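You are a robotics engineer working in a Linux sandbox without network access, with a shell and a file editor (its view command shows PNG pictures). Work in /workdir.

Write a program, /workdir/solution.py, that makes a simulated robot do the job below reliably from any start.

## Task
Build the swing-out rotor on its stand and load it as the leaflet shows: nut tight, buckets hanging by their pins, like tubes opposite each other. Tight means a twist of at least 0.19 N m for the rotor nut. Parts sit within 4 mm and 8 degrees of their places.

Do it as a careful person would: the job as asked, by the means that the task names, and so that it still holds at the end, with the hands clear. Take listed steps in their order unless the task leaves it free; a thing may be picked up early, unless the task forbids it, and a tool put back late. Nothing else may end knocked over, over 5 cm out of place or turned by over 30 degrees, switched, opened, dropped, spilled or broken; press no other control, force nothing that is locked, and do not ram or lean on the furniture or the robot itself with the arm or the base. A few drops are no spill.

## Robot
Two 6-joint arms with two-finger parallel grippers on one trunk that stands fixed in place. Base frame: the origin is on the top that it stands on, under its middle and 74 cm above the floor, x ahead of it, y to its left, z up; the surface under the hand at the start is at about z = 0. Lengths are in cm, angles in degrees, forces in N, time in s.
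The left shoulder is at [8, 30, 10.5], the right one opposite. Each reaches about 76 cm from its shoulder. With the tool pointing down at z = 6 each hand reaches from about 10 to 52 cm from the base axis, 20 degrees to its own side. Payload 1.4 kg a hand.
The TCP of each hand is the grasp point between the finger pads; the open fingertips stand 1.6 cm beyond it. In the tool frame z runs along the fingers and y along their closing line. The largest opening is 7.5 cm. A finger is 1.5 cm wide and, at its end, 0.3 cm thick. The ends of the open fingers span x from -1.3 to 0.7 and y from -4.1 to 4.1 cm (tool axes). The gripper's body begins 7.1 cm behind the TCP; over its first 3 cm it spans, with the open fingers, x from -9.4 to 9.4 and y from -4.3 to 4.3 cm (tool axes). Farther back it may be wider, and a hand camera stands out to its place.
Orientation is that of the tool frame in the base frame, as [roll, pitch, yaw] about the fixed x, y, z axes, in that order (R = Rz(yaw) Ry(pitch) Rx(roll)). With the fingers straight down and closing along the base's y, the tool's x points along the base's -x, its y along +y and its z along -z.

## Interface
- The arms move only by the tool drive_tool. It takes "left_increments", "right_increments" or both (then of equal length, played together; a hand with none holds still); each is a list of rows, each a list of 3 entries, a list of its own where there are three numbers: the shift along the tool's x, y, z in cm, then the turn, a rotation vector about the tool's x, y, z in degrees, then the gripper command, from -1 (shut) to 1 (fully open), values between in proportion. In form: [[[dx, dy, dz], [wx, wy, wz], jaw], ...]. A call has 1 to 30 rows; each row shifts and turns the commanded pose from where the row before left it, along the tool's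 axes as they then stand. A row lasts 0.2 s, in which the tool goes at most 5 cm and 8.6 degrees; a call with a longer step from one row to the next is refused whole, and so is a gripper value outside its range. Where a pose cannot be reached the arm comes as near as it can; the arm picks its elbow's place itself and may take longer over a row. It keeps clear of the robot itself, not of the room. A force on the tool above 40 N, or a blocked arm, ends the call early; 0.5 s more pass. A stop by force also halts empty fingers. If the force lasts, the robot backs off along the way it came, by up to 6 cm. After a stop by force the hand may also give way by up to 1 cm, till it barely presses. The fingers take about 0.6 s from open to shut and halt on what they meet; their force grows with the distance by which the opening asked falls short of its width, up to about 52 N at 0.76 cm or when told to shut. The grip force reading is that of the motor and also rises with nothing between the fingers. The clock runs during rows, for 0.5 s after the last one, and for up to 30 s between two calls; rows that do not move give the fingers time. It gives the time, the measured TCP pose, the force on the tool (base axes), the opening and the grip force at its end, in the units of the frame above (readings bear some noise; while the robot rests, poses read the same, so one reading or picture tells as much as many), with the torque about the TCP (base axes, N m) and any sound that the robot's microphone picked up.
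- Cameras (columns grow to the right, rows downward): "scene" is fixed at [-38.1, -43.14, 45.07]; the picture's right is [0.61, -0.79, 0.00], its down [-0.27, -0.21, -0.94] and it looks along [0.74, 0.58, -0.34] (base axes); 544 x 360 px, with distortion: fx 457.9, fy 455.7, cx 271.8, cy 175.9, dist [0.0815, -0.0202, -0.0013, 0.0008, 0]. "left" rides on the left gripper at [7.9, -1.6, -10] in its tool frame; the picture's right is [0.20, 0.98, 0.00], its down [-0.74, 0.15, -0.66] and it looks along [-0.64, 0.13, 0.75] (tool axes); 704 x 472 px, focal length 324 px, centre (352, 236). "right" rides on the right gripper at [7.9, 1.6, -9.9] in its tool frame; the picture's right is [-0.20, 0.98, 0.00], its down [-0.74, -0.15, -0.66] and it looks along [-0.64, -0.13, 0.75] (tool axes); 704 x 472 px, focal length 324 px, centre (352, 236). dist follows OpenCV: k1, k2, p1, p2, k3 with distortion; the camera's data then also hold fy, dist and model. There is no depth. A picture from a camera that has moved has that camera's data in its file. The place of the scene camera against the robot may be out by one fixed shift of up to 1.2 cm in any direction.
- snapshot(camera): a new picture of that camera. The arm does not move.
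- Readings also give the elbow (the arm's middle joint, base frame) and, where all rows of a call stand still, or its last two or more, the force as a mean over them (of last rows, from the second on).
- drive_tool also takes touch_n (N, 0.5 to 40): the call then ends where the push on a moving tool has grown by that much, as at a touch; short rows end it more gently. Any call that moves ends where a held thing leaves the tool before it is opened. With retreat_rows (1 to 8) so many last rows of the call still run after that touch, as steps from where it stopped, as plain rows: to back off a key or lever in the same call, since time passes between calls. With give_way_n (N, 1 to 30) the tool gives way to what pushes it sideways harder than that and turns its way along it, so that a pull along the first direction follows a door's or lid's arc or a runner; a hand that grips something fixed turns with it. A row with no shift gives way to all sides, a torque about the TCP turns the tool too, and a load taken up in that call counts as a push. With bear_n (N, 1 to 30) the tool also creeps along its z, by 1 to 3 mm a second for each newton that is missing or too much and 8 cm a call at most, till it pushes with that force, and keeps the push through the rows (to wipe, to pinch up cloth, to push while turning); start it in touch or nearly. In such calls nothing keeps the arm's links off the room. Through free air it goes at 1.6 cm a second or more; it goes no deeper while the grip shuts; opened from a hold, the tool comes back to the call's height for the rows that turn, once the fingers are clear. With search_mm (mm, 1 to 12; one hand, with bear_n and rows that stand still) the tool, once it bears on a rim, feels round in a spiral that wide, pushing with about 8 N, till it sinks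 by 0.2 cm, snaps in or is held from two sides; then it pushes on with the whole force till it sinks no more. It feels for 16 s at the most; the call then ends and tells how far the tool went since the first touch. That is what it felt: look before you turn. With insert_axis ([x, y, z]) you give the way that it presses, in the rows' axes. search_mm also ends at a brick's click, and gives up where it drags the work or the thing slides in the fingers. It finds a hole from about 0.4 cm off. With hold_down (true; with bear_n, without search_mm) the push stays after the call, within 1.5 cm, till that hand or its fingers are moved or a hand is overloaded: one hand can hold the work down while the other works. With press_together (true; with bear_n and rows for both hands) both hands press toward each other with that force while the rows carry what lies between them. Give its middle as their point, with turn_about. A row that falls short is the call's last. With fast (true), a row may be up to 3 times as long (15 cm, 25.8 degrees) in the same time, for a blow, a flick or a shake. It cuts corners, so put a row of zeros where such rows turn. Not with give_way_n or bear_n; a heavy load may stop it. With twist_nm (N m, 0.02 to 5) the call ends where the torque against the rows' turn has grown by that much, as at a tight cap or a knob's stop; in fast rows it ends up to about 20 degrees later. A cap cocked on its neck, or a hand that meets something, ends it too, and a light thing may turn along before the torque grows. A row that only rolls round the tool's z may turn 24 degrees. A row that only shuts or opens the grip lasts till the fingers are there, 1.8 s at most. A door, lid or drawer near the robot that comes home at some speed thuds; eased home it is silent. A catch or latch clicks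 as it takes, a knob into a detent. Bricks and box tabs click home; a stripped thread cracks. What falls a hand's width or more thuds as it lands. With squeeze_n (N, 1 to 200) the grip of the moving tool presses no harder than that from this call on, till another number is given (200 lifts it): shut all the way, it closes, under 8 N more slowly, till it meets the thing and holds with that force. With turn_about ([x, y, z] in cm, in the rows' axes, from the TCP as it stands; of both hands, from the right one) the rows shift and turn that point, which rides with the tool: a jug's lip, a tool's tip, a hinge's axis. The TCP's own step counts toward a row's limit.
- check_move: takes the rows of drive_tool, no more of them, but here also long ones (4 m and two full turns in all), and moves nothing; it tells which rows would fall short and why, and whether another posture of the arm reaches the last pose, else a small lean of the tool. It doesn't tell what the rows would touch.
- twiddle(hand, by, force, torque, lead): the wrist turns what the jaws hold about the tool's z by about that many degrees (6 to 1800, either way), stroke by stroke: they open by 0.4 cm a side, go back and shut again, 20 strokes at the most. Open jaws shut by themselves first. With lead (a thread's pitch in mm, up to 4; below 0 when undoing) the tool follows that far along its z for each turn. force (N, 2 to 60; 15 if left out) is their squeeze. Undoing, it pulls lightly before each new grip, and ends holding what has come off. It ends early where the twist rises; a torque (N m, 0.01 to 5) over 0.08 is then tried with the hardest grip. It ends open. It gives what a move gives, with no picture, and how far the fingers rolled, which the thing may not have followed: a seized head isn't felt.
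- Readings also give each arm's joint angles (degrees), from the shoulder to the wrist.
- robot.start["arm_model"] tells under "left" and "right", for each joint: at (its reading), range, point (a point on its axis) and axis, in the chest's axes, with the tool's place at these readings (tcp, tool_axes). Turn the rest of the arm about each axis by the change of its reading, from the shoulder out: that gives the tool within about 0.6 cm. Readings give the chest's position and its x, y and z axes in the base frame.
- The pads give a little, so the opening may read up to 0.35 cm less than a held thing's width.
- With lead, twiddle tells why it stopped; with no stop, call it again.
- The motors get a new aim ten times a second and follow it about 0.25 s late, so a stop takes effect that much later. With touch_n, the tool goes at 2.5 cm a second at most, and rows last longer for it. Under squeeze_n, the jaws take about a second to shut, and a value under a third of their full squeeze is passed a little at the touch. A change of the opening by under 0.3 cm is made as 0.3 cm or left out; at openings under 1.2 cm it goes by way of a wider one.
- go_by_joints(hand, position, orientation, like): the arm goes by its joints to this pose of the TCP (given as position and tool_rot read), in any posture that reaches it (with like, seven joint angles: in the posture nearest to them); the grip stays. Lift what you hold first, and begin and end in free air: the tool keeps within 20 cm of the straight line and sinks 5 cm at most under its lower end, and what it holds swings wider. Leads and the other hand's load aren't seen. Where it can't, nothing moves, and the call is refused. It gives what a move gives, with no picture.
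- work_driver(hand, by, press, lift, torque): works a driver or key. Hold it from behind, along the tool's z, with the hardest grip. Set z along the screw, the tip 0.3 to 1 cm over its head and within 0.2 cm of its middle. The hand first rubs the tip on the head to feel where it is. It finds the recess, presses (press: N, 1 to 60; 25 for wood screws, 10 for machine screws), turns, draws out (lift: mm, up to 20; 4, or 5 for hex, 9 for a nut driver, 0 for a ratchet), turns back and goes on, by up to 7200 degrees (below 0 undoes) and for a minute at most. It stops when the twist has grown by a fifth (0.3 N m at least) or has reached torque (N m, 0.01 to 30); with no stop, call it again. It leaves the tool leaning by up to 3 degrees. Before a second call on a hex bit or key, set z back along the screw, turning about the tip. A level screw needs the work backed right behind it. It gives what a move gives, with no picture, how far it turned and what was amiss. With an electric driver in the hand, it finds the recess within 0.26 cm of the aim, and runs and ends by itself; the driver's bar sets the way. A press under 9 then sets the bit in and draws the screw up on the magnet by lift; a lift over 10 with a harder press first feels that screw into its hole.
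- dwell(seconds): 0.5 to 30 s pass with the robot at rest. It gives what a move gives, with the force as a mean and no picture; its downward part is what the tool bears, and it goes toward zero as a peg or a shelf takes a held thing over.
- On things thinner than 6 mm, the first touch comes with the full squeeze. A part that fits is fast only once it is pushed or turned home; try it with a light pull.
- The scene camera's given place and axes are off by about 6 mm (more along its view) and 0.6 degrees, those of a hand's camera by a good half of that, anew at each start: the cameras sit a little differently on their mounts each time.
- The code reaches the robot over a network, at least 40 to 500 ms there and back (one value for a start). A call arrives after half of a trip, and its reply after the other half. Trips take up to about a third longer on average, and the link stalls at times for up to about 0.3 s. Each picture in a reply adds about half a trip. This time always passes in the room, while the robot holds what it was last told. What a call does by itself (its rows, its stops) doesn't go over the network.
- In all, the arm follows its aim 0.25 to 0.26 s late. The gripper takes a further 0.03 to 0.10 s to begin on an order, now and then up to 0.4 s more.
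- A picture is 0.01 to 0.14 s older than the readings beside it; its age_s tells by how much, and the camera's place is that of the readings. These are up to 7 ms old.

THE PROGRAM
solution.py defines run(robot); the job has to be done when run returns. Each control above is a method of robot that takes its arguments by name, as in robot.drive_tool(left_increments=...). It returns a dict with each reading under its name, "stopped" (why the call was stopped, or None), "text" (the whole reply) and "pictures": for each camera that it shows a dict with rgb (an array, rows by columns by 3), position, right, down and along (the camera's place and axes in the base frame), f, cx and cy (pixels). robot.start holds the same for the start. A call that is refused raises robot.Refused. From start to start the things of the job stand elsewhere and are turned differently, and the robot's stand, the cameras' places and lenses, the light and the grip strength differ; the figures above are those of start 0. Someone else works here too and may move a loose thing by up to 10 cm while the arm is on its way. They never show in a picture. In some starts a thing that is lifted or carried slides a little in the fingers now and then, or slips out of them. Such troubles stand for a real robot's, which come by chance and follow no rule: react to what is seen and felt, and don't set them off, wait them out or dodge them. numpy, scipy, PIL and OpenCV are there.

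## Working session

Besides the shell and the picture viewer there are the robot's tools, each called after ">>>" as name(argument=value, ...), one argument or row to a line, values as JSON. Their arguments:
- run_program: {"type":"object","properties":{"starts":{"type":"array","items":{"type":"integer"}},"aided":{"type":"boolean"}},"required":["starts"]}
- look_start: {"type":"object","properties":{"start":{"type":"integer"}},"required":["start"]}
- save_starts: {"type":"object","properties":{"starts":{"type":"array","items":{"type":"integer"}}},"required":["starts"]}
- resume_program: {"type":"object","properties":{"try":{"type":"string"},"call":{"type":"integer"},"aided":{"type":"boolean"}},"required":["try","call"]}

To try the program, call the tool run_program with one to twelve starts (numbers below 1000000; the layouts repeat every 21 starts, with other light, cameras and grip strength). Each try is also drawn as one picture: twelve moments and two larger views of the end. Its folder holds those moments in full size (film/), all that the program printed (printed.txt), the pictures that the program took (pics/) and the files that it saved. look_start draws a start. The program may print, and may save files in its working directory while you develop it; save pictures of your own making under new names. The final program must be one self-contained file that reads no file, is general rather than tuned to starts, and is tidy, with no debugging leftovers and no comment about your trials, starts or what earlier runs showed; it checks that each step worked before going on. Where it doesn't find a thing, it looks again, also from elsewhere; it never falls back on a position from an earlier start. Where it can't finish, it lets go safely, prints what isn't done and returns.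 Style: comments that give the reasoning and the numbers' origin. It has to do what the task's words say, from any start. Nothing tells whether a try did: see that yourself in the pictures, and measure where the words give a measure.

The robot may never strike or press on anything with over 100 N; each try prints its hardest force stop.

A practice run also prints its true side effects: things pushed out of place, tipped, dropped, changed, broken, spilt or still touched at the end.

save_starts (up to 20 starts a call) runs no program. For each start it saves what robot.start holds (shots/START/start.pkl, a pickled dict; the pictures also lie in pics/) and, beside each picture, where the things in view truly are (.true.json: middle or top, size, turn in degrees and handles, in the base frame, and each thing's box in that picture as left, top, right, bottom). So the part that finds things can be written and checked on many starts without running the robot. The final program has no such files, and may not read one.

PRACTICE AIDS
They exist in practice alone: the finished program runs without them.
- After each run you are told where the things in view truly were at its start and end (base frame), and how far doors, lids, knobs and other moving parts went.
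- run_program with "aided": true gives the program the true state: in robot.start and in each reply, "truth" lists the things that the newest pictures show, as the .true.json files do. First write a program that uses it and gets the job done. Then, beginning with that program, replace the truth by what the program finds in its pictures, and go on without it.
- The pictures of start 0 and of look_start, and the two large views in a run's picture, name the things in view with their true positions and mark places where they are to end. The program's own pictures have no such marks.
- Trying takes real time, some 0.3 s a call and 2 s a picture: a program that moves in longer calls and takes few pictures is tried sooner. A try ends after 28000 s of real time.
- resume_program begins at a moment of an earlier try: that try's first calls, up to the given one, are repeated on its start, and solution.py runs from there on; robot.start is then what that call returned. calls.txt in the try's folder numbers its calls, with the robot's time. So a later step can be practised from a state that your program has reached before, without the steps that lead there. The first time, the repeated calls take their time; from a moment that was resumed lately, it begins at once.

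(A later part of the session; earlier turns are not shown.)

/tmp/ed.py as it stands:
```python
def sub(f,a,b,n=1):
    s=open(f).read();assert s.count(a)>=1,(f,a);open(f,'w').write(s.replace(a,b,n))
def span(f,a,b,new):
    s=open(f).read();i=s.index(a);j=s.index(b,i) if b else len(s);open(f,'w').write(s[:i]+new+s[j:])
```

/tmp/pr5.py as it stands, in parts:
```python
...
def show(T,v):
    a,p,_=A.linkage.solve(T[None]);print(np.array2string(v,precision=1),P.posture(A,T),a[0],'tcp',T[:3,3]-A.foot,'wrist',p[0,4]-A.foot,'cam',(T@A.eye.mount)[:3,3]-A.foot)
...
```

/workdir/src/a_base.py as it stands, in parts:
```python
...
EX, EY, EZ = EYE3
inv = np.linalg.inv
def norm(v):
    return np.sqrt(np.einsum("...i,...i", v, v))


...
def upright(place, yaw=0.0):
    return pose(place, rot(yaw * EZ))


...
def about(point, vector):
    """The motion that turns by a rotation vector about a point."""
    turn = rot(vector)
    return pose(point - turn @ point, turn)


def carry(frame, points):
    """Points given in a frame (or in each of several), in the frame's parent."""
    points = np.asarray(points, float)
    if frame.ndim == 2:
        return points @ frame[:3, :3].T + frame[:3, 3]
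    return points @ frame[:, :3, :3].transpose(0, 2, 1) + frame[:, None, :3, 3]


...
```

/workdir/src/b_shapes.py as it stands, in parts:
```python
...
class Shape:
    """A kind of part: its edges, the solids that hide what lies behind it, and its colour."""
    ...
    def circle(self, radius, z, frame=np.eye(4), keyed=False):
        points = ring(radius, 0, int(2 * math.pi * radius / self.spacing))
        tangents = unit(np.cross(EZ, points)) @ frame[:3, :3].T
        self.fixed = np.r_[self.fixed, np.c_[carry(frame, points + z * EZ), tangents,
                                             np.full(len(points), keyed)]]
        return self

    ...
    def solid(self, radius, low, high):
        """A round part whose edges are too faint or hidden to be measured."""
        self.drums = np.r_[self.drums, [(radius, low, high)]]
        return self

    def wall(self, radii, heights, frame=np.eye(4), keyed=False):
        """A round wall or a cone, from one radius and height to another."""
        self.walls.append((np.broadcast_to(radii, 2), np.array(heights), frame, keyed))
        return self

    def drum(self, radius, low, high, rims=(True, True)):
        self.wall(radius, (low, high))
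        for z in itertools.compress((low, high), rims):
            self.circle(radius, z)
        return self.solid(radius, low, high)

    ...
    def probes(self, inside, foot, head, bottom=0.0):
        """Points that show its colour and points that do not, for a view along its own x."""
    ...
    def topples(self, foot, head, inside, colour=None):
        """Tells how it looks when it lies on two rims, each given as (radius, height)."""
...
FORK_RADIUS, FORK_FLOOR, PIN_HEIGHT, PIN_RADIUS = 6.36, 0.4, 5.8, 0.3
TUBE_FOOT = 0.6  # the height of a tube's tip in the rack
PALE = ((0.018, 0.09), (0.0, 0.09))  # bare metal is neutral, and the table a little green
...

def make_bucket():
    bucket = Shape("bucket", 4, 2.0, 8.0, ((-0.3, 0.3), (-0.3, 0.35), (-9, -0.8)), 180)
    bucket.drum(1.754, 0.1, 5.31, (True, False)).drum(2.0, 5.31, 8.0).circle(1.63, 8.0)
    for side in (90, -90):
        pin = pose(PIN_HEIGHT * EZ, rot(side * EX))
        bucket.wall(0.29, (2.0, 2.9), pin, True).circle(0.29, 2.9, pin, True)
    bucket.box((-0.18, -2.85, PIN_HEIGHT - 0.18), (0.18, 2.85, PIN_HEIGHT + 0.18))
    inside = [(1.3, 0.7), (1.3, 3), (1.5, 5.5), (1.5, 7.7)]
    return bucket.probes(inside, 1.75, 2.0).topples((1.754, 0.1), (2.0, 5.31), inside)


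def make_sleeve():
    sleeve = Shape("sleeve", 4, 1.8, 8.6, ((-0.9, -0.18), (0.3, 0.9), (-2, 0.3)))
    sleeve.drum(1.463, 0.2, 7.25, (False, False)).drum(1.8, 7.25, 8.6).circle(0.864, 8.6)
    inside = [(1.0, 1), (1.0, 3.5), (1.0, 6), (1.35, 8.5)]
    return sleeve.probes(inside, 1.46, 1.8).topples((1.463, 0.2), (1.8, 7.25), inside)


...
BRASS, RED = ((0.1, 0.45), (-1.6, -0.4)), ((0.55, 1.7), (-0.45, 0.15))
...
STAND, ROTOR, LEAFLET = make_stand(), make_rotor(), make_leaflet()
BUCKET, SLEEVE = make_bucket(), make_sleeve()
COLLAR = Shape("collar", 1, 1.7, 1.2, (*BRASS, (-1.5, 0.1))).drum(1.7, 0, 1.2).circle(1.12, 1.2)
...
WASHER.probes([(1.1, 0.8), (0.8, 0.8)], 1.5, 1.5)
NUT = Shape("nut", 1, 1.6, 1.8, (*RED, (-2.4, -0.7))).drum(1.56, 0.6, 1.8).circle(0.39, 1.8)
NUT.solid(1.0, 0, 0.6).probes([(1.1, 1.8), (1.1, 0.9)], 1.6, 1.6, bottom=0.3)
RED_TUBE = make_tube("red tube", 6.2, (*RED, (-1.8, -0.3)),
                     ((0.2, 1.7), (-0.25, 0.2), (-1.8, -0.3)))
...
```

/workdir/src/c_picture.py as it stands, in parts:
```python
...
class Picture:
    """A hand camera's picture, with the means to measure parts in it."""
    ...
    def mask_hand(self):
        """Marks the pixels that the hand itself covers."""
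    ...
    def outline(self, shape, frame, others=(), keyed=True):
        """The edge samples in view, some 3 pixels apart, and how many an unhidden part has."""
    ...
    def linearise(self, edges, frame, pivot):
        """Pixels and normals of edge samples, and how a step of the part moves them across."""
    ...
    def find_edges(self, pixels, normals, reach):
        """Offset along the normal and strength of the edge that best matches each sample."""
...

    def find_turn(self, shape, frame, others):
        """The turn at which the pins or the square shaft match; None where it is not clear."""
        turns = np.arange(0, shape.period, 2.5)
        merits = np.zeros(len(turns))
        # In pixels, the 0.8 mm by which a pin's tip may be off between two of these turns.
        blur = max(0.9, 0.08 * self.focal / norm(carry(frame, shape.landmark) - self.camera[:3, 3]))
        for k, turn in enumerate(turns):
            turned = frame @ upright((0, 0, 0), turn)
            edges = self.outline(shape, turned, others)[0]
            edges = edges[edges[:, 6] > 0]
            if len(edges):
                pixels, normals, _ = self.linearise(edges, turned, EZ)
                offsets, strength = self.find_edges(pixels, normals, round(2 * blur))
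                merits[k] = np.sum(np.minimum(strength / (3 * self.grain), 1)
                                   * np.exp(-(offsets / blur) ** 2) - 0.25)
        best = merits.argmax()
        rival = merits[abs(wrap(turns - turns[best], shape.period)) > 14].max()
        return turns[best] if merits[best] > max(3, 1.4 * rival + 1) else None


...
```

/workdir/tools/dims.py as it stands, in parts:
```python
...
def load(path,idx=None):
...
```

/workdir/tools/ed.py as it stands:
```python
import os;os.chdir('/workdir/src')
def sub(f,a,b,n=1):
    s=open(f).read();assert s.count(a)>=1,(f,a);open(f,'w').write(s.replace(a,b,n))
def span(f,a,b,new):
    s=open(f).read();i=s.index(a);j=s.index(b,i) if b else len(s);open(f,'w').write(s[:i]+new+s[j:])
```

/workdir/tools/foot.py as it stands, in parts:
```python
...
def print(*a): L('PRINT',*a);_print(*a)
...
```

```bash
cd /workdir && cat tools/rig.py; echo ------; cat tools/foot.py; echo ------; cat tools/res.sh; echo ------; cat tools/st.py tools/bl.py tools/env.py; echo -----; sed -n 264,285p src/c_picture.py; sed -n 1,38p src/i_look.py
```

```text
# test rig: lets parts go early on their way, and ends the call as a real slip does
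RIG=dict(left=None,count=collections.Counter(),rng=None)
_grasp=Job.grasp
def grasp(self,arm,thing):
    was_lying=lies(thing.frame);_grasp(self,arm,thing)
    x=self.robot.start['pictures']['scene']['position'][0] if 'scene' in self.robot.start.get('pictures',{}) else 0
    if RIG['rng'] is None: RIG['rng']=np.random.default_rng(int(abs(x)*100)+int(time.time()))
    key='tube' if thing.shape in TUBES else thing.shape.name;rng=RIG['rng']
    p={'collar':.15,'rotor':.1,'washer':.15,'nut':.2,'bucket':.3,'sleeve':.3,'tube':.1}[key]
    RIG['left']=None
    if RIG['count'][key]<(2 if key in('bucket','sleeve') else 1) and not was_lying and rng.random()<p:
        RIG['count'][key]+=1;RIG['left']=rng.uniform(1,3) if rng.random()<0.3 else rng.uniform(4,20)+4*(key=='tube')
Job.grasp=grasp
_play2=Arm.play
def play(self,aims):
    if self.load and RIG['left'] is not None:
        prev=self.aim
        for k,a in enumerate(aims):
            RIG['left']-=norm(a[:3,3]-prev[:3,3]);prev=a
            if RIG['left']<0:
                RIG['left']=None
                if k>20:
                    r=_play2(self,aims[:k-10]);aims=aims[k-10:];k=10
                    if r: return r
                part=list(aims[:k+2]);part+=[part[-1]]*(k+7-len(part));r=self.rows(part)
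                for row in r[self.side+'_increments'][max(k-1,0):k+3]: row[2]=min(2*(self.gap+0.9)/OPEN-1,1)
                L('PRINT rig: lets go of',self.load.shape.name,'at',aims[k][:3,3].round(1))
                self.take_in(self.robot.drive_tool(**r,squeeze_n=self.squeeze));self.aim=self.read if self.reply['stopped'] else part[-1]
                return 'the held thing left the tool'
    return _play2(self,aims)
Arm.play=play
------
import glob,pickle,time,traceback,functools
DEV=dict(stop=None)
NAME={'rotor stand':'stand','swing bucket':'bucket','tube sleeve':'sleeve','thick washer':'washer','rotor nut':'nut'}
np.set_printoptions(suppress=True,linewidth=200,precision=2)
_f=open('dev.txt','a');N=dict(calls=0,pics=0,depth=0,t=0)
import builtins
def L(*a): builtins.print('%4d'%N['calls'],' '*N['depth'],*a,file=_f,flush=True)
def _d(x):
    if isinstance(x,Arm): return x.side[0].upper()
    if isinstance(x,Thing): return '%s%s'%(x.shape.name,x.place.round(1))
    if isinstance(x,Seat): return 'seat(%s %s)'%(x.parent.shape.name if x.parent else 'table',x.frame[:3,3].round(1))
    if isinstance(x,Shape): return x.name
    if isinstance(x,np.ndarray): return str(x[:3,3].round(1)) if x.shape==(4,4) else str(x.round(2)) if x.size<8 else '..'
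    if isinstance(x,(list,tuple)): return '('+','.join(map(_d,x))+')' if len(x)<7 else '..'
    return '%.2f'%x if isinstance(x,float) else str(x)
def trace(cls,name,post=None):
    f=getattr(cls,name,None)
    if f is None: return
    def g(self,*a,**k):
        N['depth']+=1;t=time.process_time()
        try: r=f(self,*a,**k)
        except Trouble as e: N['depth']-=1;L(name,*map(_d,a),'!!',e);raise
        N['depth']-=1;L(name,*(map(_d,a) if name not in('sight','lower','insert','bring') else ()),'->',_d(r) if r is not None else '',post(self,*a) if post else '',*(['%.1fs'%(time.process_time()-t)] if time.process_time()-t>2 else []));return r
    setattr(cls,name,g)
def _post(self,arm,*a): return 'posture %s'%Planner.posture(arm,arm.true()).round(0)
for n in 'plan inspect insert let_go survey tighten stroke_for recover search check review'.split(): trace(Job,n)
trace(Job,'pick',lambda s,arm,*a:'gap %.2f %s'%(arm.gap,_post(s,arm)));trace(Job,'bring',_post)
def _rel(s,arm,seat,*a):
    m=step_between(seat.frame,arm.load.frame,arm.load.place);return 'rel %s tilt %.1f twist %.1f F %s'%(m[:3].round(2),tilt_of(arm.load.frame),wrap(m[5],arm.load.shape.period or 1e-3),arm.reply[arm.side+'_contact_force'])
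for n in 'sight lower'.split(): trace(Job,n,_rel)
_arr,_run=Arm.arrive,Arm.run;TR=[]
def arun(self,*a,**k): _run(self,*a,**k);TR.append(self.true())
def arrive(self,goal,pivot,*a,**k):
    TR.clear()
    try: _arr(self,goal,pivot,*a,**k)
    finally: L('arrive z%.1f'%pivot[2],*[(10*step_between(t,goal,pivot)[:3]).round(1) for t in TR],'rot %.1f'%norm(step_between(TR[-1],goal,pivot)[3:]) if TR else '')
Arm.arrive,Arm.run=arrive,arun
_wig=Job.wiggle
def wig(self,arm,*a): L('before wiggle h %.2f aim-read %.2f'%(self.height_over(arm,self.target),arm.aim[2,3]-arm.read[2,3]),arm.reply[arm.side+'_contact_force']);return _wig(arm,*a)
Job.wiggle=wig
NOTES=[];FITS=[];_try,_mea,_upd=Map.try_fit,Map.measure,Map.update
def tryf(self,*a): f=_try(self,*a);FITS.append([f,False]);return f
def upd(self,rows,info,pull):
    for f in FITS: f[1]=f[1] or (f[0] is not None and f[0].info is info)
    _upd(self,rows,info,pull)
def mea(self,p,ts,*a):
    FITS.clear();r=_mea(self,p,ts,*a)
    NOTES.extend((ts,f,k>0) for k,(f,used) in enumerate(FITS) if f is not None and (k==0 or used));del NOTES[:-200];return r
Map.try_fit,Map.measure,Map.update=tryf,mea,upd
class P(pickle.Pickler):
    def persistent_id(s,o): return ('S',o.name) if isinstance(o,Shape) else ('C',o.__name__) if isinstance(o,type) and globals().get(o.__name__) is o else ('N',0) if isinstance(o,Proxy) else None
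_look=Lookout.look;_snap=Lookout.snapshot
def snap(self,arm):
    global PIC;PIC=_snap(self,arm);return PIC
Lookout.snapshot=snap
def look(self,arm,*wanted):
    P(open('before%03d.pkl'%N['pics'],'wb')).dump((self.world,arm,wanted,self.last_seen))
    NOTES.clear();before=set(self.world.things);r=_look(self,arm,*wanted)
    out=['%s%s q%.2f s%.2f x%.0f'%('*'*lo,ts[0].shape.name[:3] if len(ts)==1 else 'G%d'%len(ts),f.quality,f.share,f.surprise) for ts,f,lo in NOTES if lo or (len(ts)==1 and ts[0] in wanted[:2]) or f.share>0.5 and(f.quality<0.5)]
    ch=['%s%s'%('+' if t not in before else '-',_d(t)) for t in before^set(self.world.things)]
    L('look#%d'%(N['pics']-1),arm.side[0],''.join('?' if x is None else 'T' if x else 'F' for x in r),' | '.join(out),*ch)
    p=PIC;pickle.dump(dict(data=N['data'],camera=p.camera,f=p.focal,mount=arm.eye.mount,gap=p.gap,things=[(t.shape.name,t.frame,t.turn_known,t in wanted) for t in self.world.things],truth=N.get('truth')),open('look%03d.pkl'%(N['pics']-1),'wb'))
    return r
Lookout.look=look
_play=Arm.play
def play(self,*a,**k):
    r=_play(self,*a,**k)
    if r: L('STOP',r,self.reply[self.side+'_ft_torque'],self.reply[self.side+'_contact_force'],'gap',self.gap,[l for l in self.reply['text'].split('\n') if 'reach' in l])
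    return r
Arm.play=play
class Proxy:
    def __init__(s,robot): s.r=robot;s.start=robot.start;s.Refused=robot.Refused;s.log=[];s.survey=True
    def __getattr__(s,n):
        f=getattr(s.r,n)
        def g(**k):
            r=f(**k);N['calls']+=1
            odd=[l for l in r.get('text','').split('\n') if l.strip() and not l.startswith(('time_s','left_','right_','chest','left joints allow','right joints allow'))]
            if odd and n=='drive_tool': L('TEXT',odd)
            for k2 in r:
                if 'sound' in k2 or 'hear' in k2: L('SOUND',k2,r[k2])
            if n=='snapshot':
                N['truth']=r.get('truth');N['data']={a:b for a,b in r['pictures'][k['camera']].items() if a!='rgb'};cv2.imwrite('p%03d.png'%N['pics'],r['pictures'][k['camera']]['rgb'][...,::-1]);N['pics']+=1
                if s.survey: r['cam']=k['camera'];r['gap']=[a for a in s.job.arms if a.side==k['camera']][0].gap;s.log.append(r)
            return r
        return g
def save_state(job):
    P(open('state%04d.pkl'%N['calls'],'wb')).dump(job)
def load_state(path,robot):
    class U(pickle.Unpickler):
        def persistent_load(s,k): return robot if k[0]=='N' else globals()[k[1]] if k[0]=='C' else [v for v in globals().values() if isinstance(v,Shape) and v.name==k[1]][0]
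    job=U(open(path,'rb')).load();job.robot=robot;N['calls']=int(path[-8:-4])
    for a in job.arms: a.robot=robot
    for t in job.world.things: t.__dict__.setdefault('failed',[])
    return job
_adv=Job.advance
def advance(self):
    save_state(self);L('=== state saved');return _adv(self)
Job.advance=advance
_survey=Job.survey
def survey(self):
    try: _survey(self)
    finally:
        if self.robot.survey: pickle.dump((self.robot.start,self.robot.log),open('log.pkl','wb'));self.robot.survey=False;self.robot.log=[]
    L(' '.join('%s/%.0f'%(_d(t),t.merit)+('y%.0f'%yaw_of(t.frame) if t.shape.period and t.turn_known else '') for t in self.world.things),[s.name for s in self.missing()])
    L([a.errors[:6].round(1) for a in self.arms])
Job.survey=survey
trace(Job,'nut_height',lambda s,arm,n:'')
_run_all=run;_init=Job.__init__
def init(self,robot): robot.job=self;_init(self,robot)
Job.__init__=init
def main(robot): _run_all(robot)
_print=builtins.print
def print(*a): L('PRINT',*a);_print(*a)
def resumed(path,robot):
    job=robot.job=load_state(glob.glob('/workdir/runs/'+path.split('/')[0]+'*')[0]+'/state%04d.pkl'%int(path.split('/')[1]),robot);robot.survey=False;return job
def go_on(job):
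    try: job.work()
    except Stuck as e: print('Stuck',e)
    job.leave()
def run(robot):
    try: main(Proxy(robot))
    except (Exception,SystemExit) as e:
        L(traceback.format_exc()[-600:] if not isinstance(e,(Trouble,Stuck)) else e);print('EXC',repr(e))
    L('cpu %.0f'%time.process_time(),'pics',N['pics'])
_shut=Arm.shut
def shut(self,sq):
    _shut(self,sq)
    if sq<30: L('shut gap',self.gap)
Arm.shut=shut
Thing.strayed=False;Lookout.dropped=set()
_ra=Arm.reset_aim
def reset_aim(self):
    s=step_between(self.read,self.aim,self.aim[:3,3]);r=self.reply;_ra(self)
    L('reset_aim',s.round(1),'then',step_between(self.read,self.aim,self.aim[:3,3]).round(1),'REFUSED' if r is self.reply else self.reply['stopped'],'gap',self.gap)
Arm.reset_aim=reset_aim
------
#!/bin/bash
# res.sh RUN CALL [spare rounds] [dropped kinds]: build a program that goes on from a saved state
cd /workdir; cat > /tmp/exp.py <<X
SPARE_ROUNDS=${3:-14}
def main(robot):
    job=resumed('$1/$2',robot);job.dropped=set(job.dropped)|set([$4]);go_on(job)
X
python3 tools/build.py tools/foot.py /tmp/exp.py
------
exec(open('/workdir/tools/env.py').read())
def load(path):
    class U(pickle.Unpickler):
        def persistent_load(s,k): return None if k[0]=='N' else globals()[k[1]] if k[0]=='C' else [v for v in globals().values() if isinstance(v,Shape) and v.name==k[1]][0]
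    return U(open(path,'rb')).load()
exec(open('/workdir/tools/st.py').read())
def before(run,n):
    """world, arm, wanted, picture of look n, as they were before it"""
    run=glob.glob('/workdir/runs/%s*'%run)[0]
    w,a,wanted,ls=load(run+'/before%03d.pkl'%n)
    d=pickle.load(open(run+'/look%03d.pkl'%n,'rb'))['data'];d['rgb']=cv2.imread(run+'/p%03d.png'%n)[...,::-1].copy()
    p=Picture(d,a);p.rgb=d['rgb'];return w,a,wanted,p
import sys,glob,pickle,json,time;sys.path.append('/workdir/tools')
from mont import mont
for _f in sorted(glob.glob('/workdir/src/[a-y]_*.py')): exec(compile(open(_f).read(),_f,'exec'))
np.set_printoptions(suppress=True,linewidth=200,precision=2)
def read_pose(d,s): return pose(d[s+'_position'],Rotation.from_euler('xyz',d[s+'_tool_rot'],degrees=True).as_matrix())
def overlay(p,rgb,items,sc=2,crop=None):
    im=cv2.resize(rgb,None,fx=sc,fy=sc,interpolation=cv2.INTER_CUBIC);allu=[]
    for shape,fr,keyed,col in items:
        e,_=p.outline(shape,fr,(),keyed);uv=(p.project(carry(fr,e[:,:3]))+0.5)*sc;allu.append(uv)
        for u in uv: cv2.circle(im,(int(u[0]),int(u[1])),1 if sc>1.9 else 0,col,-1)
    if crop:
        c=np.vstack(allu);c=(c.min(0)+c.max(0))/2;x,y=np.clip(c-crop/2,0,np.array(im.shape[1::-1])-crop).astype(int);im=im[y:y+crop,x:x+crop]
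    return im[::-1,::-1]
Thing.strayed=False;Lookout.dropped=set()
-----
        """The turn at which the pins or the square shaft match; None where it is not clear."""
        turns = np.arange(0, shape.period, 2.5)
        merits = np.zeros(len(turns))
        # In pixels, the 0.8 mm by which a pin's tip may be off between two of these turns.
        blur = max(0.9, 0.08 * self.focal / norm(carry(frame, shape.landmark) - self.camera[:3, 3]))
        for k, turn in enumerate(turns):
            turned = frame @ upright((0, 0, 0), turn)
            edges = self.outline(shape, turned, others)[0]
            edges = edges[edges[:, 6] > 0]
            if len(edges):
                pixels, normals, _ = self.linearise(edges, turned, EZ)
                offsets, strength = self.find_edges(pixels, normals, round(2 * blur))
                merits[k] = np.sum(np.minimum(strength / (3 * self.grain), 1)
                                   * np.exp(-(offsets / blur) ** 2) - 0.25)
        best = merits.argmax()
        rival = merits[abs(wrap(turns - turns[best], shape.period)) > 14].max()
        return turns[best] if merits[best] > max(3, 1.4 * rival + 1) else None


class Eye:
    """A hand camera's place on its gripper, which the open fingers' outline tells."""

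# ---------------------------------------------------------------------------- looking

# Postures for looking round, as Planner.posture() gives them for the left arm. On the near ring
# the fingertips stay over the tallest parts (12.5 cm) and well short of the leaflet.
NEAR_RING, FAR_RING = (17, 16.5, 0, 4), (27, 21, 0, 14)
NEAR_BEARINGS = {"left": (-15, -50, -85, 20, 60, 105), "right": (0, -45, -90, -20, 45)}
FAR_BEARINGS = {"left": (75, 42, 12, -18, -50), "right": (10, -22, -55)}
BACKLASH = spread(0.2, 0.4)  # the play in the joints shifts a hand by some millimetres, unread
ASKEW = spread(0.35, 4)  # a part that may not have gone right into its seat


def slacks_of(thing):
    """How a thing can have moved since it was seen, in its own axes; the likelier way first."""
    if isinstance(thing.parent, Hand):  # it can slide and turn in the plane of the pads
        to_own = in_axes(thing.local).T @ lever(thing.local[:3, 3] - PAD)
        return [to_own @ spread((0.35, 0.04, 0.35), (0.7, 6, 1.5)) @ to_own.T]
    if thing.seat:
        return [play_of(thing.shape) if thing.checked else ASKEW]
    if thing.shape is STAND:
        return [spread((0.5, 0.5, 0.1), (0.2, 0.2, 0)), spread(0, (0, 0, 6))]
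    propped = [resting(thing.shape, thing.frame, 0.3, PROPPED)] * thing.strayed
    return [resting(thing.shape, thing.frame, 0.5, 0.12), *propped]


class Lookout:
    """Keeps the map up to date, and moves the arms through it."""

    def __init__(self, robot):
        self.robot = robot
        self.arms = [Arm(robot, side) for side in ("left", "right")]
        self.world = None
        self.planner = Planner()
        self.last_seen = {}  # for each kind of part, where one was lost
        self.dropped = set()  # the kinds of which one has fallen

    def snapshot(self, arm):
        return Picture(self.robot.snapshot(camera=arm.side)["pictures"][arm.side], arm)
```

```bash
cd /workdir && cat runs/049_start303/pics/224_left.json; cat > /tmp/boss.py <<'E'
exec(open('/workdir/tools/env.py').read())
class H: pass
def pic(run,n):
    f=glob.glob('/workdir/runs/%s/pics/%03d_*.png'%(run,n))[0];d=json.load(open(f[:-4]+'.json'));d['rgb']=cv2.imread(f)[...,::-1].copy()
    return d
d=pic('049_start303',224);print({k:v for k,v in d.items() if k!='rgb'})
ims=[]
for n,(x,y) in ((224,(352,205)),(220,(352,175)),(218,(365,110)),(184,(128,148)),(176,(352,205)),(255,(352,215))):
    im=pic('049_start303',n)['rgb'][y-60:y+60,x-60:x+60];ims.append(cv2.resize(im,None,fx=4,fy=4,interpolation=cv2.INTER_CUBIC)[::-1,::-1])
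cv2.imwrite('/workdir/pics/boss.png',np.vstack([np.hstack(ims[:3]),np.hstack(ims[3:])])[...,::-1])
E
python3 /tmp/boss.py; sed -n 8,84p src/c_picture.py
```

```text
{"position": [10.37, -15.41, 10.55], "right": [-0.1252, 0.9902, -0.0617], "down": [0.62, 0.1266, 0.7743], "along": [0.7745, 0.0586, -0.6298], "f": 323.9, "cx": 352.0, "cy": 236.0, "age_s": 0.037}{'position': [10.37, -15.41, 10.55], 'right': [-0.1252, 0.9902, -0.0617], 'down': [0.62, 0.1266, 0.7743], 'along': [0.7745, 0.0586, -0.6298], 'f': 323.9, 'cx': 352.0, 'cy': 236.0, 'age_s': 0.037}
def camera_pose(data):
    axes = np.array([data["right"], data["down"], data["along"]]).T
    return pose(data["position"], Rotation.from_matrix(axes).as_matrix())


def pick_pixels(image, pixels, interpolation=cv2.INTER_LINEAR, beyond=None):
    """The image's values at pixels of any array shape."""
    flat = np.clip(pixels, -9, 9000).astype(np.float32).reshape(-1, 2)
    grid = np.resize(flat, (len(flat) // 512 + 1, 512, 2))  # remap() takes no long rows
    border = cv2.BORDER_REPLICATE if beyond is None else cv2.BORDER_CONSTANT
    values = cv2.remap(image, grid, None, interpolation, None, border, beyond or 0)
    return values.reshape(-1, *image.shape[2:])[:len(flat)].reshape(pixels.shape[:-1]
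                                                                    + image.shape[2:])


class Picture:
    """A hand camera's picture, with the means to measure parts in it."""

    def __init__(self, data, hand):
        self.hand, self.eye, self.gap = hand, hand.eye, hand.gap
        self.focal, self.centre = data["f"], np.array([data["cx"], data["cy"]]) - 0.5
        self.read = camera_pose(data) @ inv(self.eye.given_mount)
        self.camera = None  # its true pose, as the map has it
        self.rgb = np.asarray(data["rgb"], np.uint8)
        if np.any(data.get("dist", 0)):
            lens = np.array([[self.focal, 0, self.centre[0]], [0, self.focal, self.centre[1]], EZ])
            self.rgb = cv2.undistort(self.rgb, lens, np.array(data["dist"], float))
        self.size = np.array(self.rgb.shape[1::-1])
        self.grain = max(1.5, 4 * float(np.median(norm(self.slope[::4, ::4]))))
        self.some_tones = self.tone[::6, ::6].copy()
        self.table_tone = None
        self.colours = {}
        self.mask = np.zeros(self.size[::-1], np.uint8)

    def image(self):
        """The root evens out the grain between dark and bright parts."""
        return cv2.GaussianBlur(np.sqrt(np.float32(self.rgb) * 255), (0, 0), 0.7)

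    def slope(self):
        """For each pixel, the gradient of the channel that changes most."""
        smooth = cv2.GaussianBlur(self.image, (0, 0), 1.0)
        slopes = [cv2.Sobel(smooth, -1, k, 1 - k, scale=1 / 8) for k in (1, 0)]
        strongest = (slopes[0] ** 2 + slopes[1] ** 2).argmax(2)[..., None]
        return np.dstack([np.take_along_axis(each, strongest, 2) for each in slopes])

    def tone(self):
        """For each pixel log(R/G), log(B/G) and log(G)."""
        smooth = cv2.GaussianBlur(np.float32(self.rgb), (0, 0), 1.2)
        red, green, blue = cv2.split(np.log(smooth + 4))
        return np.dstack([red - green, blue - green, green])

    def shelve(self):
        """Frees the 25 MB that were worked out from the pixels, until they are needed again."""
        self.colours.clear()
        for name in ("image", "slope", "tone"):
            vars(self).pop(name, None)

    def project(self, points, camera=None):
        camera = self.camera if camera is None else camera
        local = (points - camera[:3, 3]) @ camera[:3, :3]
        return local[..., :2] / np.maximum(local[..., 2:], 0.05) * self.focal + self.centre

    def mask_hand(self):
        """Marks the pixels that the hand itself covers."""
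        mask = np.zeros(self.size[::-1], np.uint8)
        solids = [s for solid in FINGER_SOLIDS for s in on_fingers(solid, self.gap)]
        for solid in [*solids, list(itertools.product((-9, 0.3), (-4.4, 4.4), (-7.2, -10.5)))]:
            pixels = np.clip(self.project(np.array(solid), self.eye.mount), -4000, 4000)
            cv2.fillConvexPoly(mask, cv2.convexHull(pixels.round().astype(np.int32)), 1)
        self.mask = cv2.dilate(mask, np.ones((9, 9), np.uint8))
        self.mask[:3] = self.mask[-3:] = self.mask[:, :3] = self.mask[:, -3:] = 1

    def shows(self, pixels):
        return pick_pixels(self.mask, pixels, cv2.INTER_NEAREST, beyond=1) == 0
```

View /workdir/pics/boss.png

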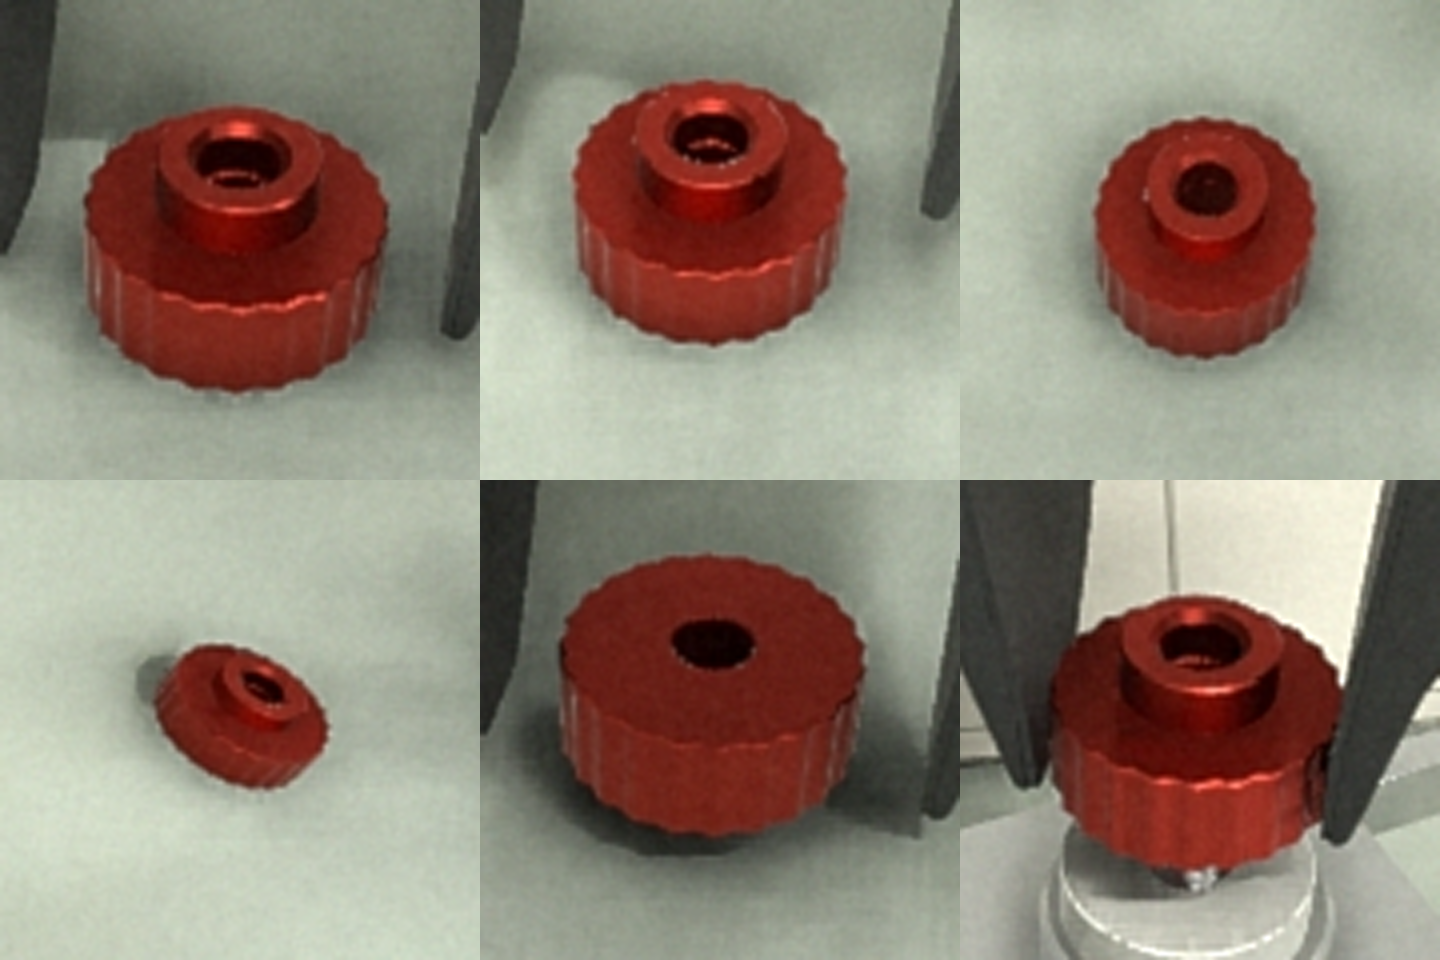

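```bash
cd /workdir && python3 - <<'E'
exec(open('/workdir/tools/ed.py').read())
span('b_shapes.py','NUT = Shape("nut"','RED_TUBE = make_tube','')
sub('b_shapes.py','BUCKET, SLEEVE = make_bucket(), make_sleeve()','NUT, BUCKET, SLEEVE = make_nut(), make_bucket(), make_sleeve()')
sub('b_shapes.py','def make_bucket():','''def make_nut():
    """A knurled disc on a boss. The boss and the mouths of the bore show which way up it is."""
    nut = Shape("nut", 1, 1.6, 1.8, (*RED, (-2.4, -0.7))).drum(1.56, BOSS, 1.8)
    nut.solid(0.82, 0, BOSS).wall(0.82, (0, BOSS), keyed=True)
    for radius, z in ((0.39, 1.8), (0.42, 0), (0.82, 0), (0.82, BOSS)):
        nut.circle(radius, z, keyed=True)
    inside = [(1.1, 1.8), (1.1, 0.9)]
    return nut.probes(inside, 1.6, 1.6, bottom=0.3).topples((1.6, BOSS), (1.6, 1.8), inside)


def make_bucket():''')
sub('b_shapes.py',"TUBE_FOOT = 0.6  #","BOSS = 0.6  # the height of the nut's\nTUBE_FOOT = 0.6  #")
span('c_picture.py','    def find_turn(','        best = merits.argmax()\n        rival','''    def keyed_match(self, shape, frame, others):
        """How well the edges that show a part's turn match: each found counts for it, else against."""
        edges = self.outline(shape, frame, others)[0]
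        edges = edges[edges[:, 6] > 0]
        if not len(edges):
            return 0.0
        # In pixels, the 0.8 mm by which a pin's tip may be off between two turns that are tried.
        blur = max(0.9, 0.08 * self.focal / norm(carry(frame, shape.landmark) - self.camera[:3, 3]))
        pixels, normals, _ = self.linearise(edges, frame, EZ)
        offsets, strength = self.find_edges(pixels, normals, round(2 * blur))
        found = np.minimum(strength / (3 * self.grain), 1) * np.exp(-(offsets / blur) ** 2)
        return np.sum(found - 0.25)

    def find_turn(self, shape, frame, others):
        """The turn at which the pins or the square shaft match; None where it is not clear."""
        turns = np.arange(0, shape.period, 2.5)
        merits = np.array([self.keyed_match(shape, frame @ upright((0, 0, 0), turn), others)
                           for turn in turns])
''')
E
cat > /tmp/side.py <<'E'
exec(open('/workdir/tools/env.py').read())
SH={v.name:v for v in list(globals().values()) if isinstance(v,Shape)}
class H: pass
FLIP=about(1.2*EZ,180*EX)
def pic(run,n,d):
    rgb=cv2.imread(run+'/p%03d.png'%n)[...,::-1].copy()
    h=H();h.eye=H();h.eye.mount=h.eye.given_mount=d['mount'];h.gap=d['gap']
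    p=Picture(dict(f=d.get('f',324),cx=352,cy=236,right=EX,down=EY,along=EZ,position=(0,0,0),rgb=rgb),h);p.camera=d['camera'];p.mask_hand();return p
out=[]
for run in sorted(glob.glob('/workdir/runs/0[2-4]*')):
    for f in sorted(glob.glob(run+'/look0[0-6]*.pkl')):
        try: d=pickle.load(open(f,'rb'))
        except Exception: continue
        n=int(f[-7:-4])
        for i,(name,fr,tk,w) in enumerate(d['things']):
            if name=='nut' and fr[2,3]<2 and norm(fr[:3,3]-d['camera'][:3,3])<33:
                l=carry(inv(d['camera']),fr[:3,3])
                if not(l[2]>0 and abs(l[0])<l[2] and abs(l[1])<.7*l[2]): continue
                p=pic(run,n,d);o=[(SH[x[0]],x[1]) for j,x in enumerate(d['things']) if j!=i]
                out.append((run[14:],n,w,norm(l),p.keyed_match(NUT,fr,o),p.keyed_match(NUT,fr@FLIP,o)))
pickle.dump(out,open('/tmp/side.pkl','wb'))
a=np.array([o[2:] for o in out],float)
for lo,hi in((0,15),(15,20),(20,25),(25,33)):
    for w in(1,0):
        b=a[(a[:,1]>=lo)&(a[:,1]<hi)&(a[:,0]==w)]
        if len(b): print(lo,hi,w,len(b),'own',np.percentile(b[:,2],[0,5,50]),'flip',np.percentile(b[:,3],[50,95,100]),'diff',np.percentile(b[:,2]-b[:,3],[0,1,5,50]))
print(sorted(out,key=lambda o:o[4]-o[5])[:8])
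E
time python3 /tmp/side.py
```

```text
0 15 1 94 own [ 6.06  9.51 12.55] flip [-5.49  3.27 53.33] diff [-47.26 -44.02   8.42  18.59]
0 15 0 9 own [ 9.56  9.78 10.73] flip [-7.17 -4.92 -3.98] diff [15.96 16.02 16.26 18.23]
15 20 1 65 own [ 1.88  8.25 10.61] flip [-9.92 -1.72 41.23] diff [-33.32 -31.25  13.14  20.66]
15 20 0 11 own [7.34 7.72 9.3 ] flip [-10.87  -6.62  -5.91] diff [15.92 16.12 16.92 20.05]
20 25 1 55 own [-0.3   3.98  6.92] flip [-11.69  -2.15  24.17] diff [-22.04 -21.98   6.5   18.5 ]
20 25 0 32 own [0.   0.   7.73] flip [-3.69  0.    0.  ] diff [ 0.   0.   0.  12.9]
25 33 0 195 own [0.  0.  5.2] flip [-6.26  0.   13.71] diff [-11.69  -3.87   0.    11.6 ]
[('033_start61', 68, True, np.float64(14.727958223170589), np.float64(6.063422661689343), np.float64(53.325253215423174)), ('033_start61', 69, True, np.float64(14.711924330658583), np.float64(7.2866667405233345), np.float64(51.05752080553758)), ('033_start61', 65, True, np.float64(14.570501256180158), np.float64(9.512055143237923), np.float64(51.29420515178215)), ('033_start61', 64, True, np.float64(16.62348559478878), np.float64(7.913597018921585), np.float64(41.233171000941724)), ('033_start61', 67, True, np.float64(16.939505340132303), np.float64(5.399975253985835), np.float64(35.486042606891154)), ('033_start64', 64, True, np.float64(22.541551514352573), np.float64(-0.29865348284459037), np.float64(21.736587367068157)), ('033_start64', 65, True, np.float64(21.791528549574334), np.float64(2.233313523786223), np.float64(24.16567869840615)), ('033_start61', 66, True, np.float64(19.435282112693226), np.float64(1.8771498282677046), np.float64(21.78530213119567))]
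real	0m16.098s
user	0m14.559s
sys	0m1.125s
```

```bash
cd /workdir && python3 - <<'E'
import pickle
out=pickle.load(open('/tmp/side.pkl','rb'))
for o in sorted(out,key=lambda o:o[4]-o[5])[:26]: print(o[0],o[1],o[2],'%.0f %.1f %.1f'%o[3:])
E
cat runs/033_start61/printed.txt runs/033_start64/printed.txt; python3 tools/show.py 033_start61 63 64 65 -s 2 -c 300; cp pics/show.png /tmp/a.png; python3 tools/show.py 033_start64 63 64 65 -s 2 -c 300; python3 -c "
import cv2,numpy as np;cv2.imwrite('/workdir/pics/show.png',np.vstack([cv2.imread('/tmp/a.png'),cv2.imread('/workdir/pics/show.png')]))"
```

```text
033_start61 68 True 15 6.1 53.3
033_start61 69 True 15 7.3 51.1
033_start61 65 True 15 9.5 51.3
033_start61 64 True 17 7.9 41.2
033_start61 67 True 17 5.4 35.5
033_start64 64 True 23 -0.3 21.7
033_start64 65 True 22 2.2 24.2
033_start61 66 True 19 1.9 21.8
033_start64 63 False 32 2.0 13.7
033_start61 63 True 23 0.7 11.6
033_start61 62 False 33 0.6 11.0
035_start98 23 False 28 0.0 3.4
031_start56 23 False 29 0.0 3.2
034_start98 23 False 28 0.0 1.1
026_start4 42 False 28 0.0 0.0
030_start49 24 False 25 0.0 0.0
030_start49 25 False 24 0.0 0.0
030_start51 43 False 28 0.0 0.0
031_start56 24 False 24 0.0 0.0
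031_start56 25 False 22 0.0 0.0
031_start56 26 False 22 0.0 0.0
031_start56 27 False 22 0.0 0.0
032_start67 42 False 29 0.0 0.0
032_start67 43 False 27 0.0 0.0
032_start67 44 False 27 0.0 0.0
034_start91 24 False 26 0.0 0.0
the rotor has slipped out of the fingers
the washer has slipped out of the fingers
the nut has slipped out of the fingers
the left hand is held back
the left hand is held back
the right hand is held back
the left hand is held back
the right hand is held back
the left hand is held back
the right hand is held back
the right hand is held back
the left hand is held back
the left hand is held back
the left hand is held back
the right hand is held back
the left hand is held back
the right hand is held back
the right hand is held back
the left hand is held back
Given up: too much has gone wrong. Not done: 1 x nut, 4 x bucket, 4 x sleeve, 2 x red tube, 2 x yellow tube, tightening the nut.
the rotor has slipped out of the fingers
the washer has slipped out of the fingers
the nut has slipped out of the fingers
the right arm was stopped: out of reach
the right arm was stopped: out of reach
the right arm was stopped: out of reach
the right arm was stopped: out of reach
the right arm was stopped: out of reach
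the right arm was stopped: out of reach
the right arm was stopped: out of reach
the right arm was stopped: out of reach
the right arm was stopped: out of reach
the right arm was stopped: out of reach
the right arm was stopped: out of reach
the right arm was stopped: out of reach
the right arm was stopped: out of reach
the right arm was stopped: out of reach
the right arm was stopped: out of reach
the right arm was stopped: out of reach
Given up: too much has gone wrong. Not done: 1 x nut, 4 x bucket, 4 x sleeve, 2 x red tube, 2 x yellow tube, tightening the nut.
```

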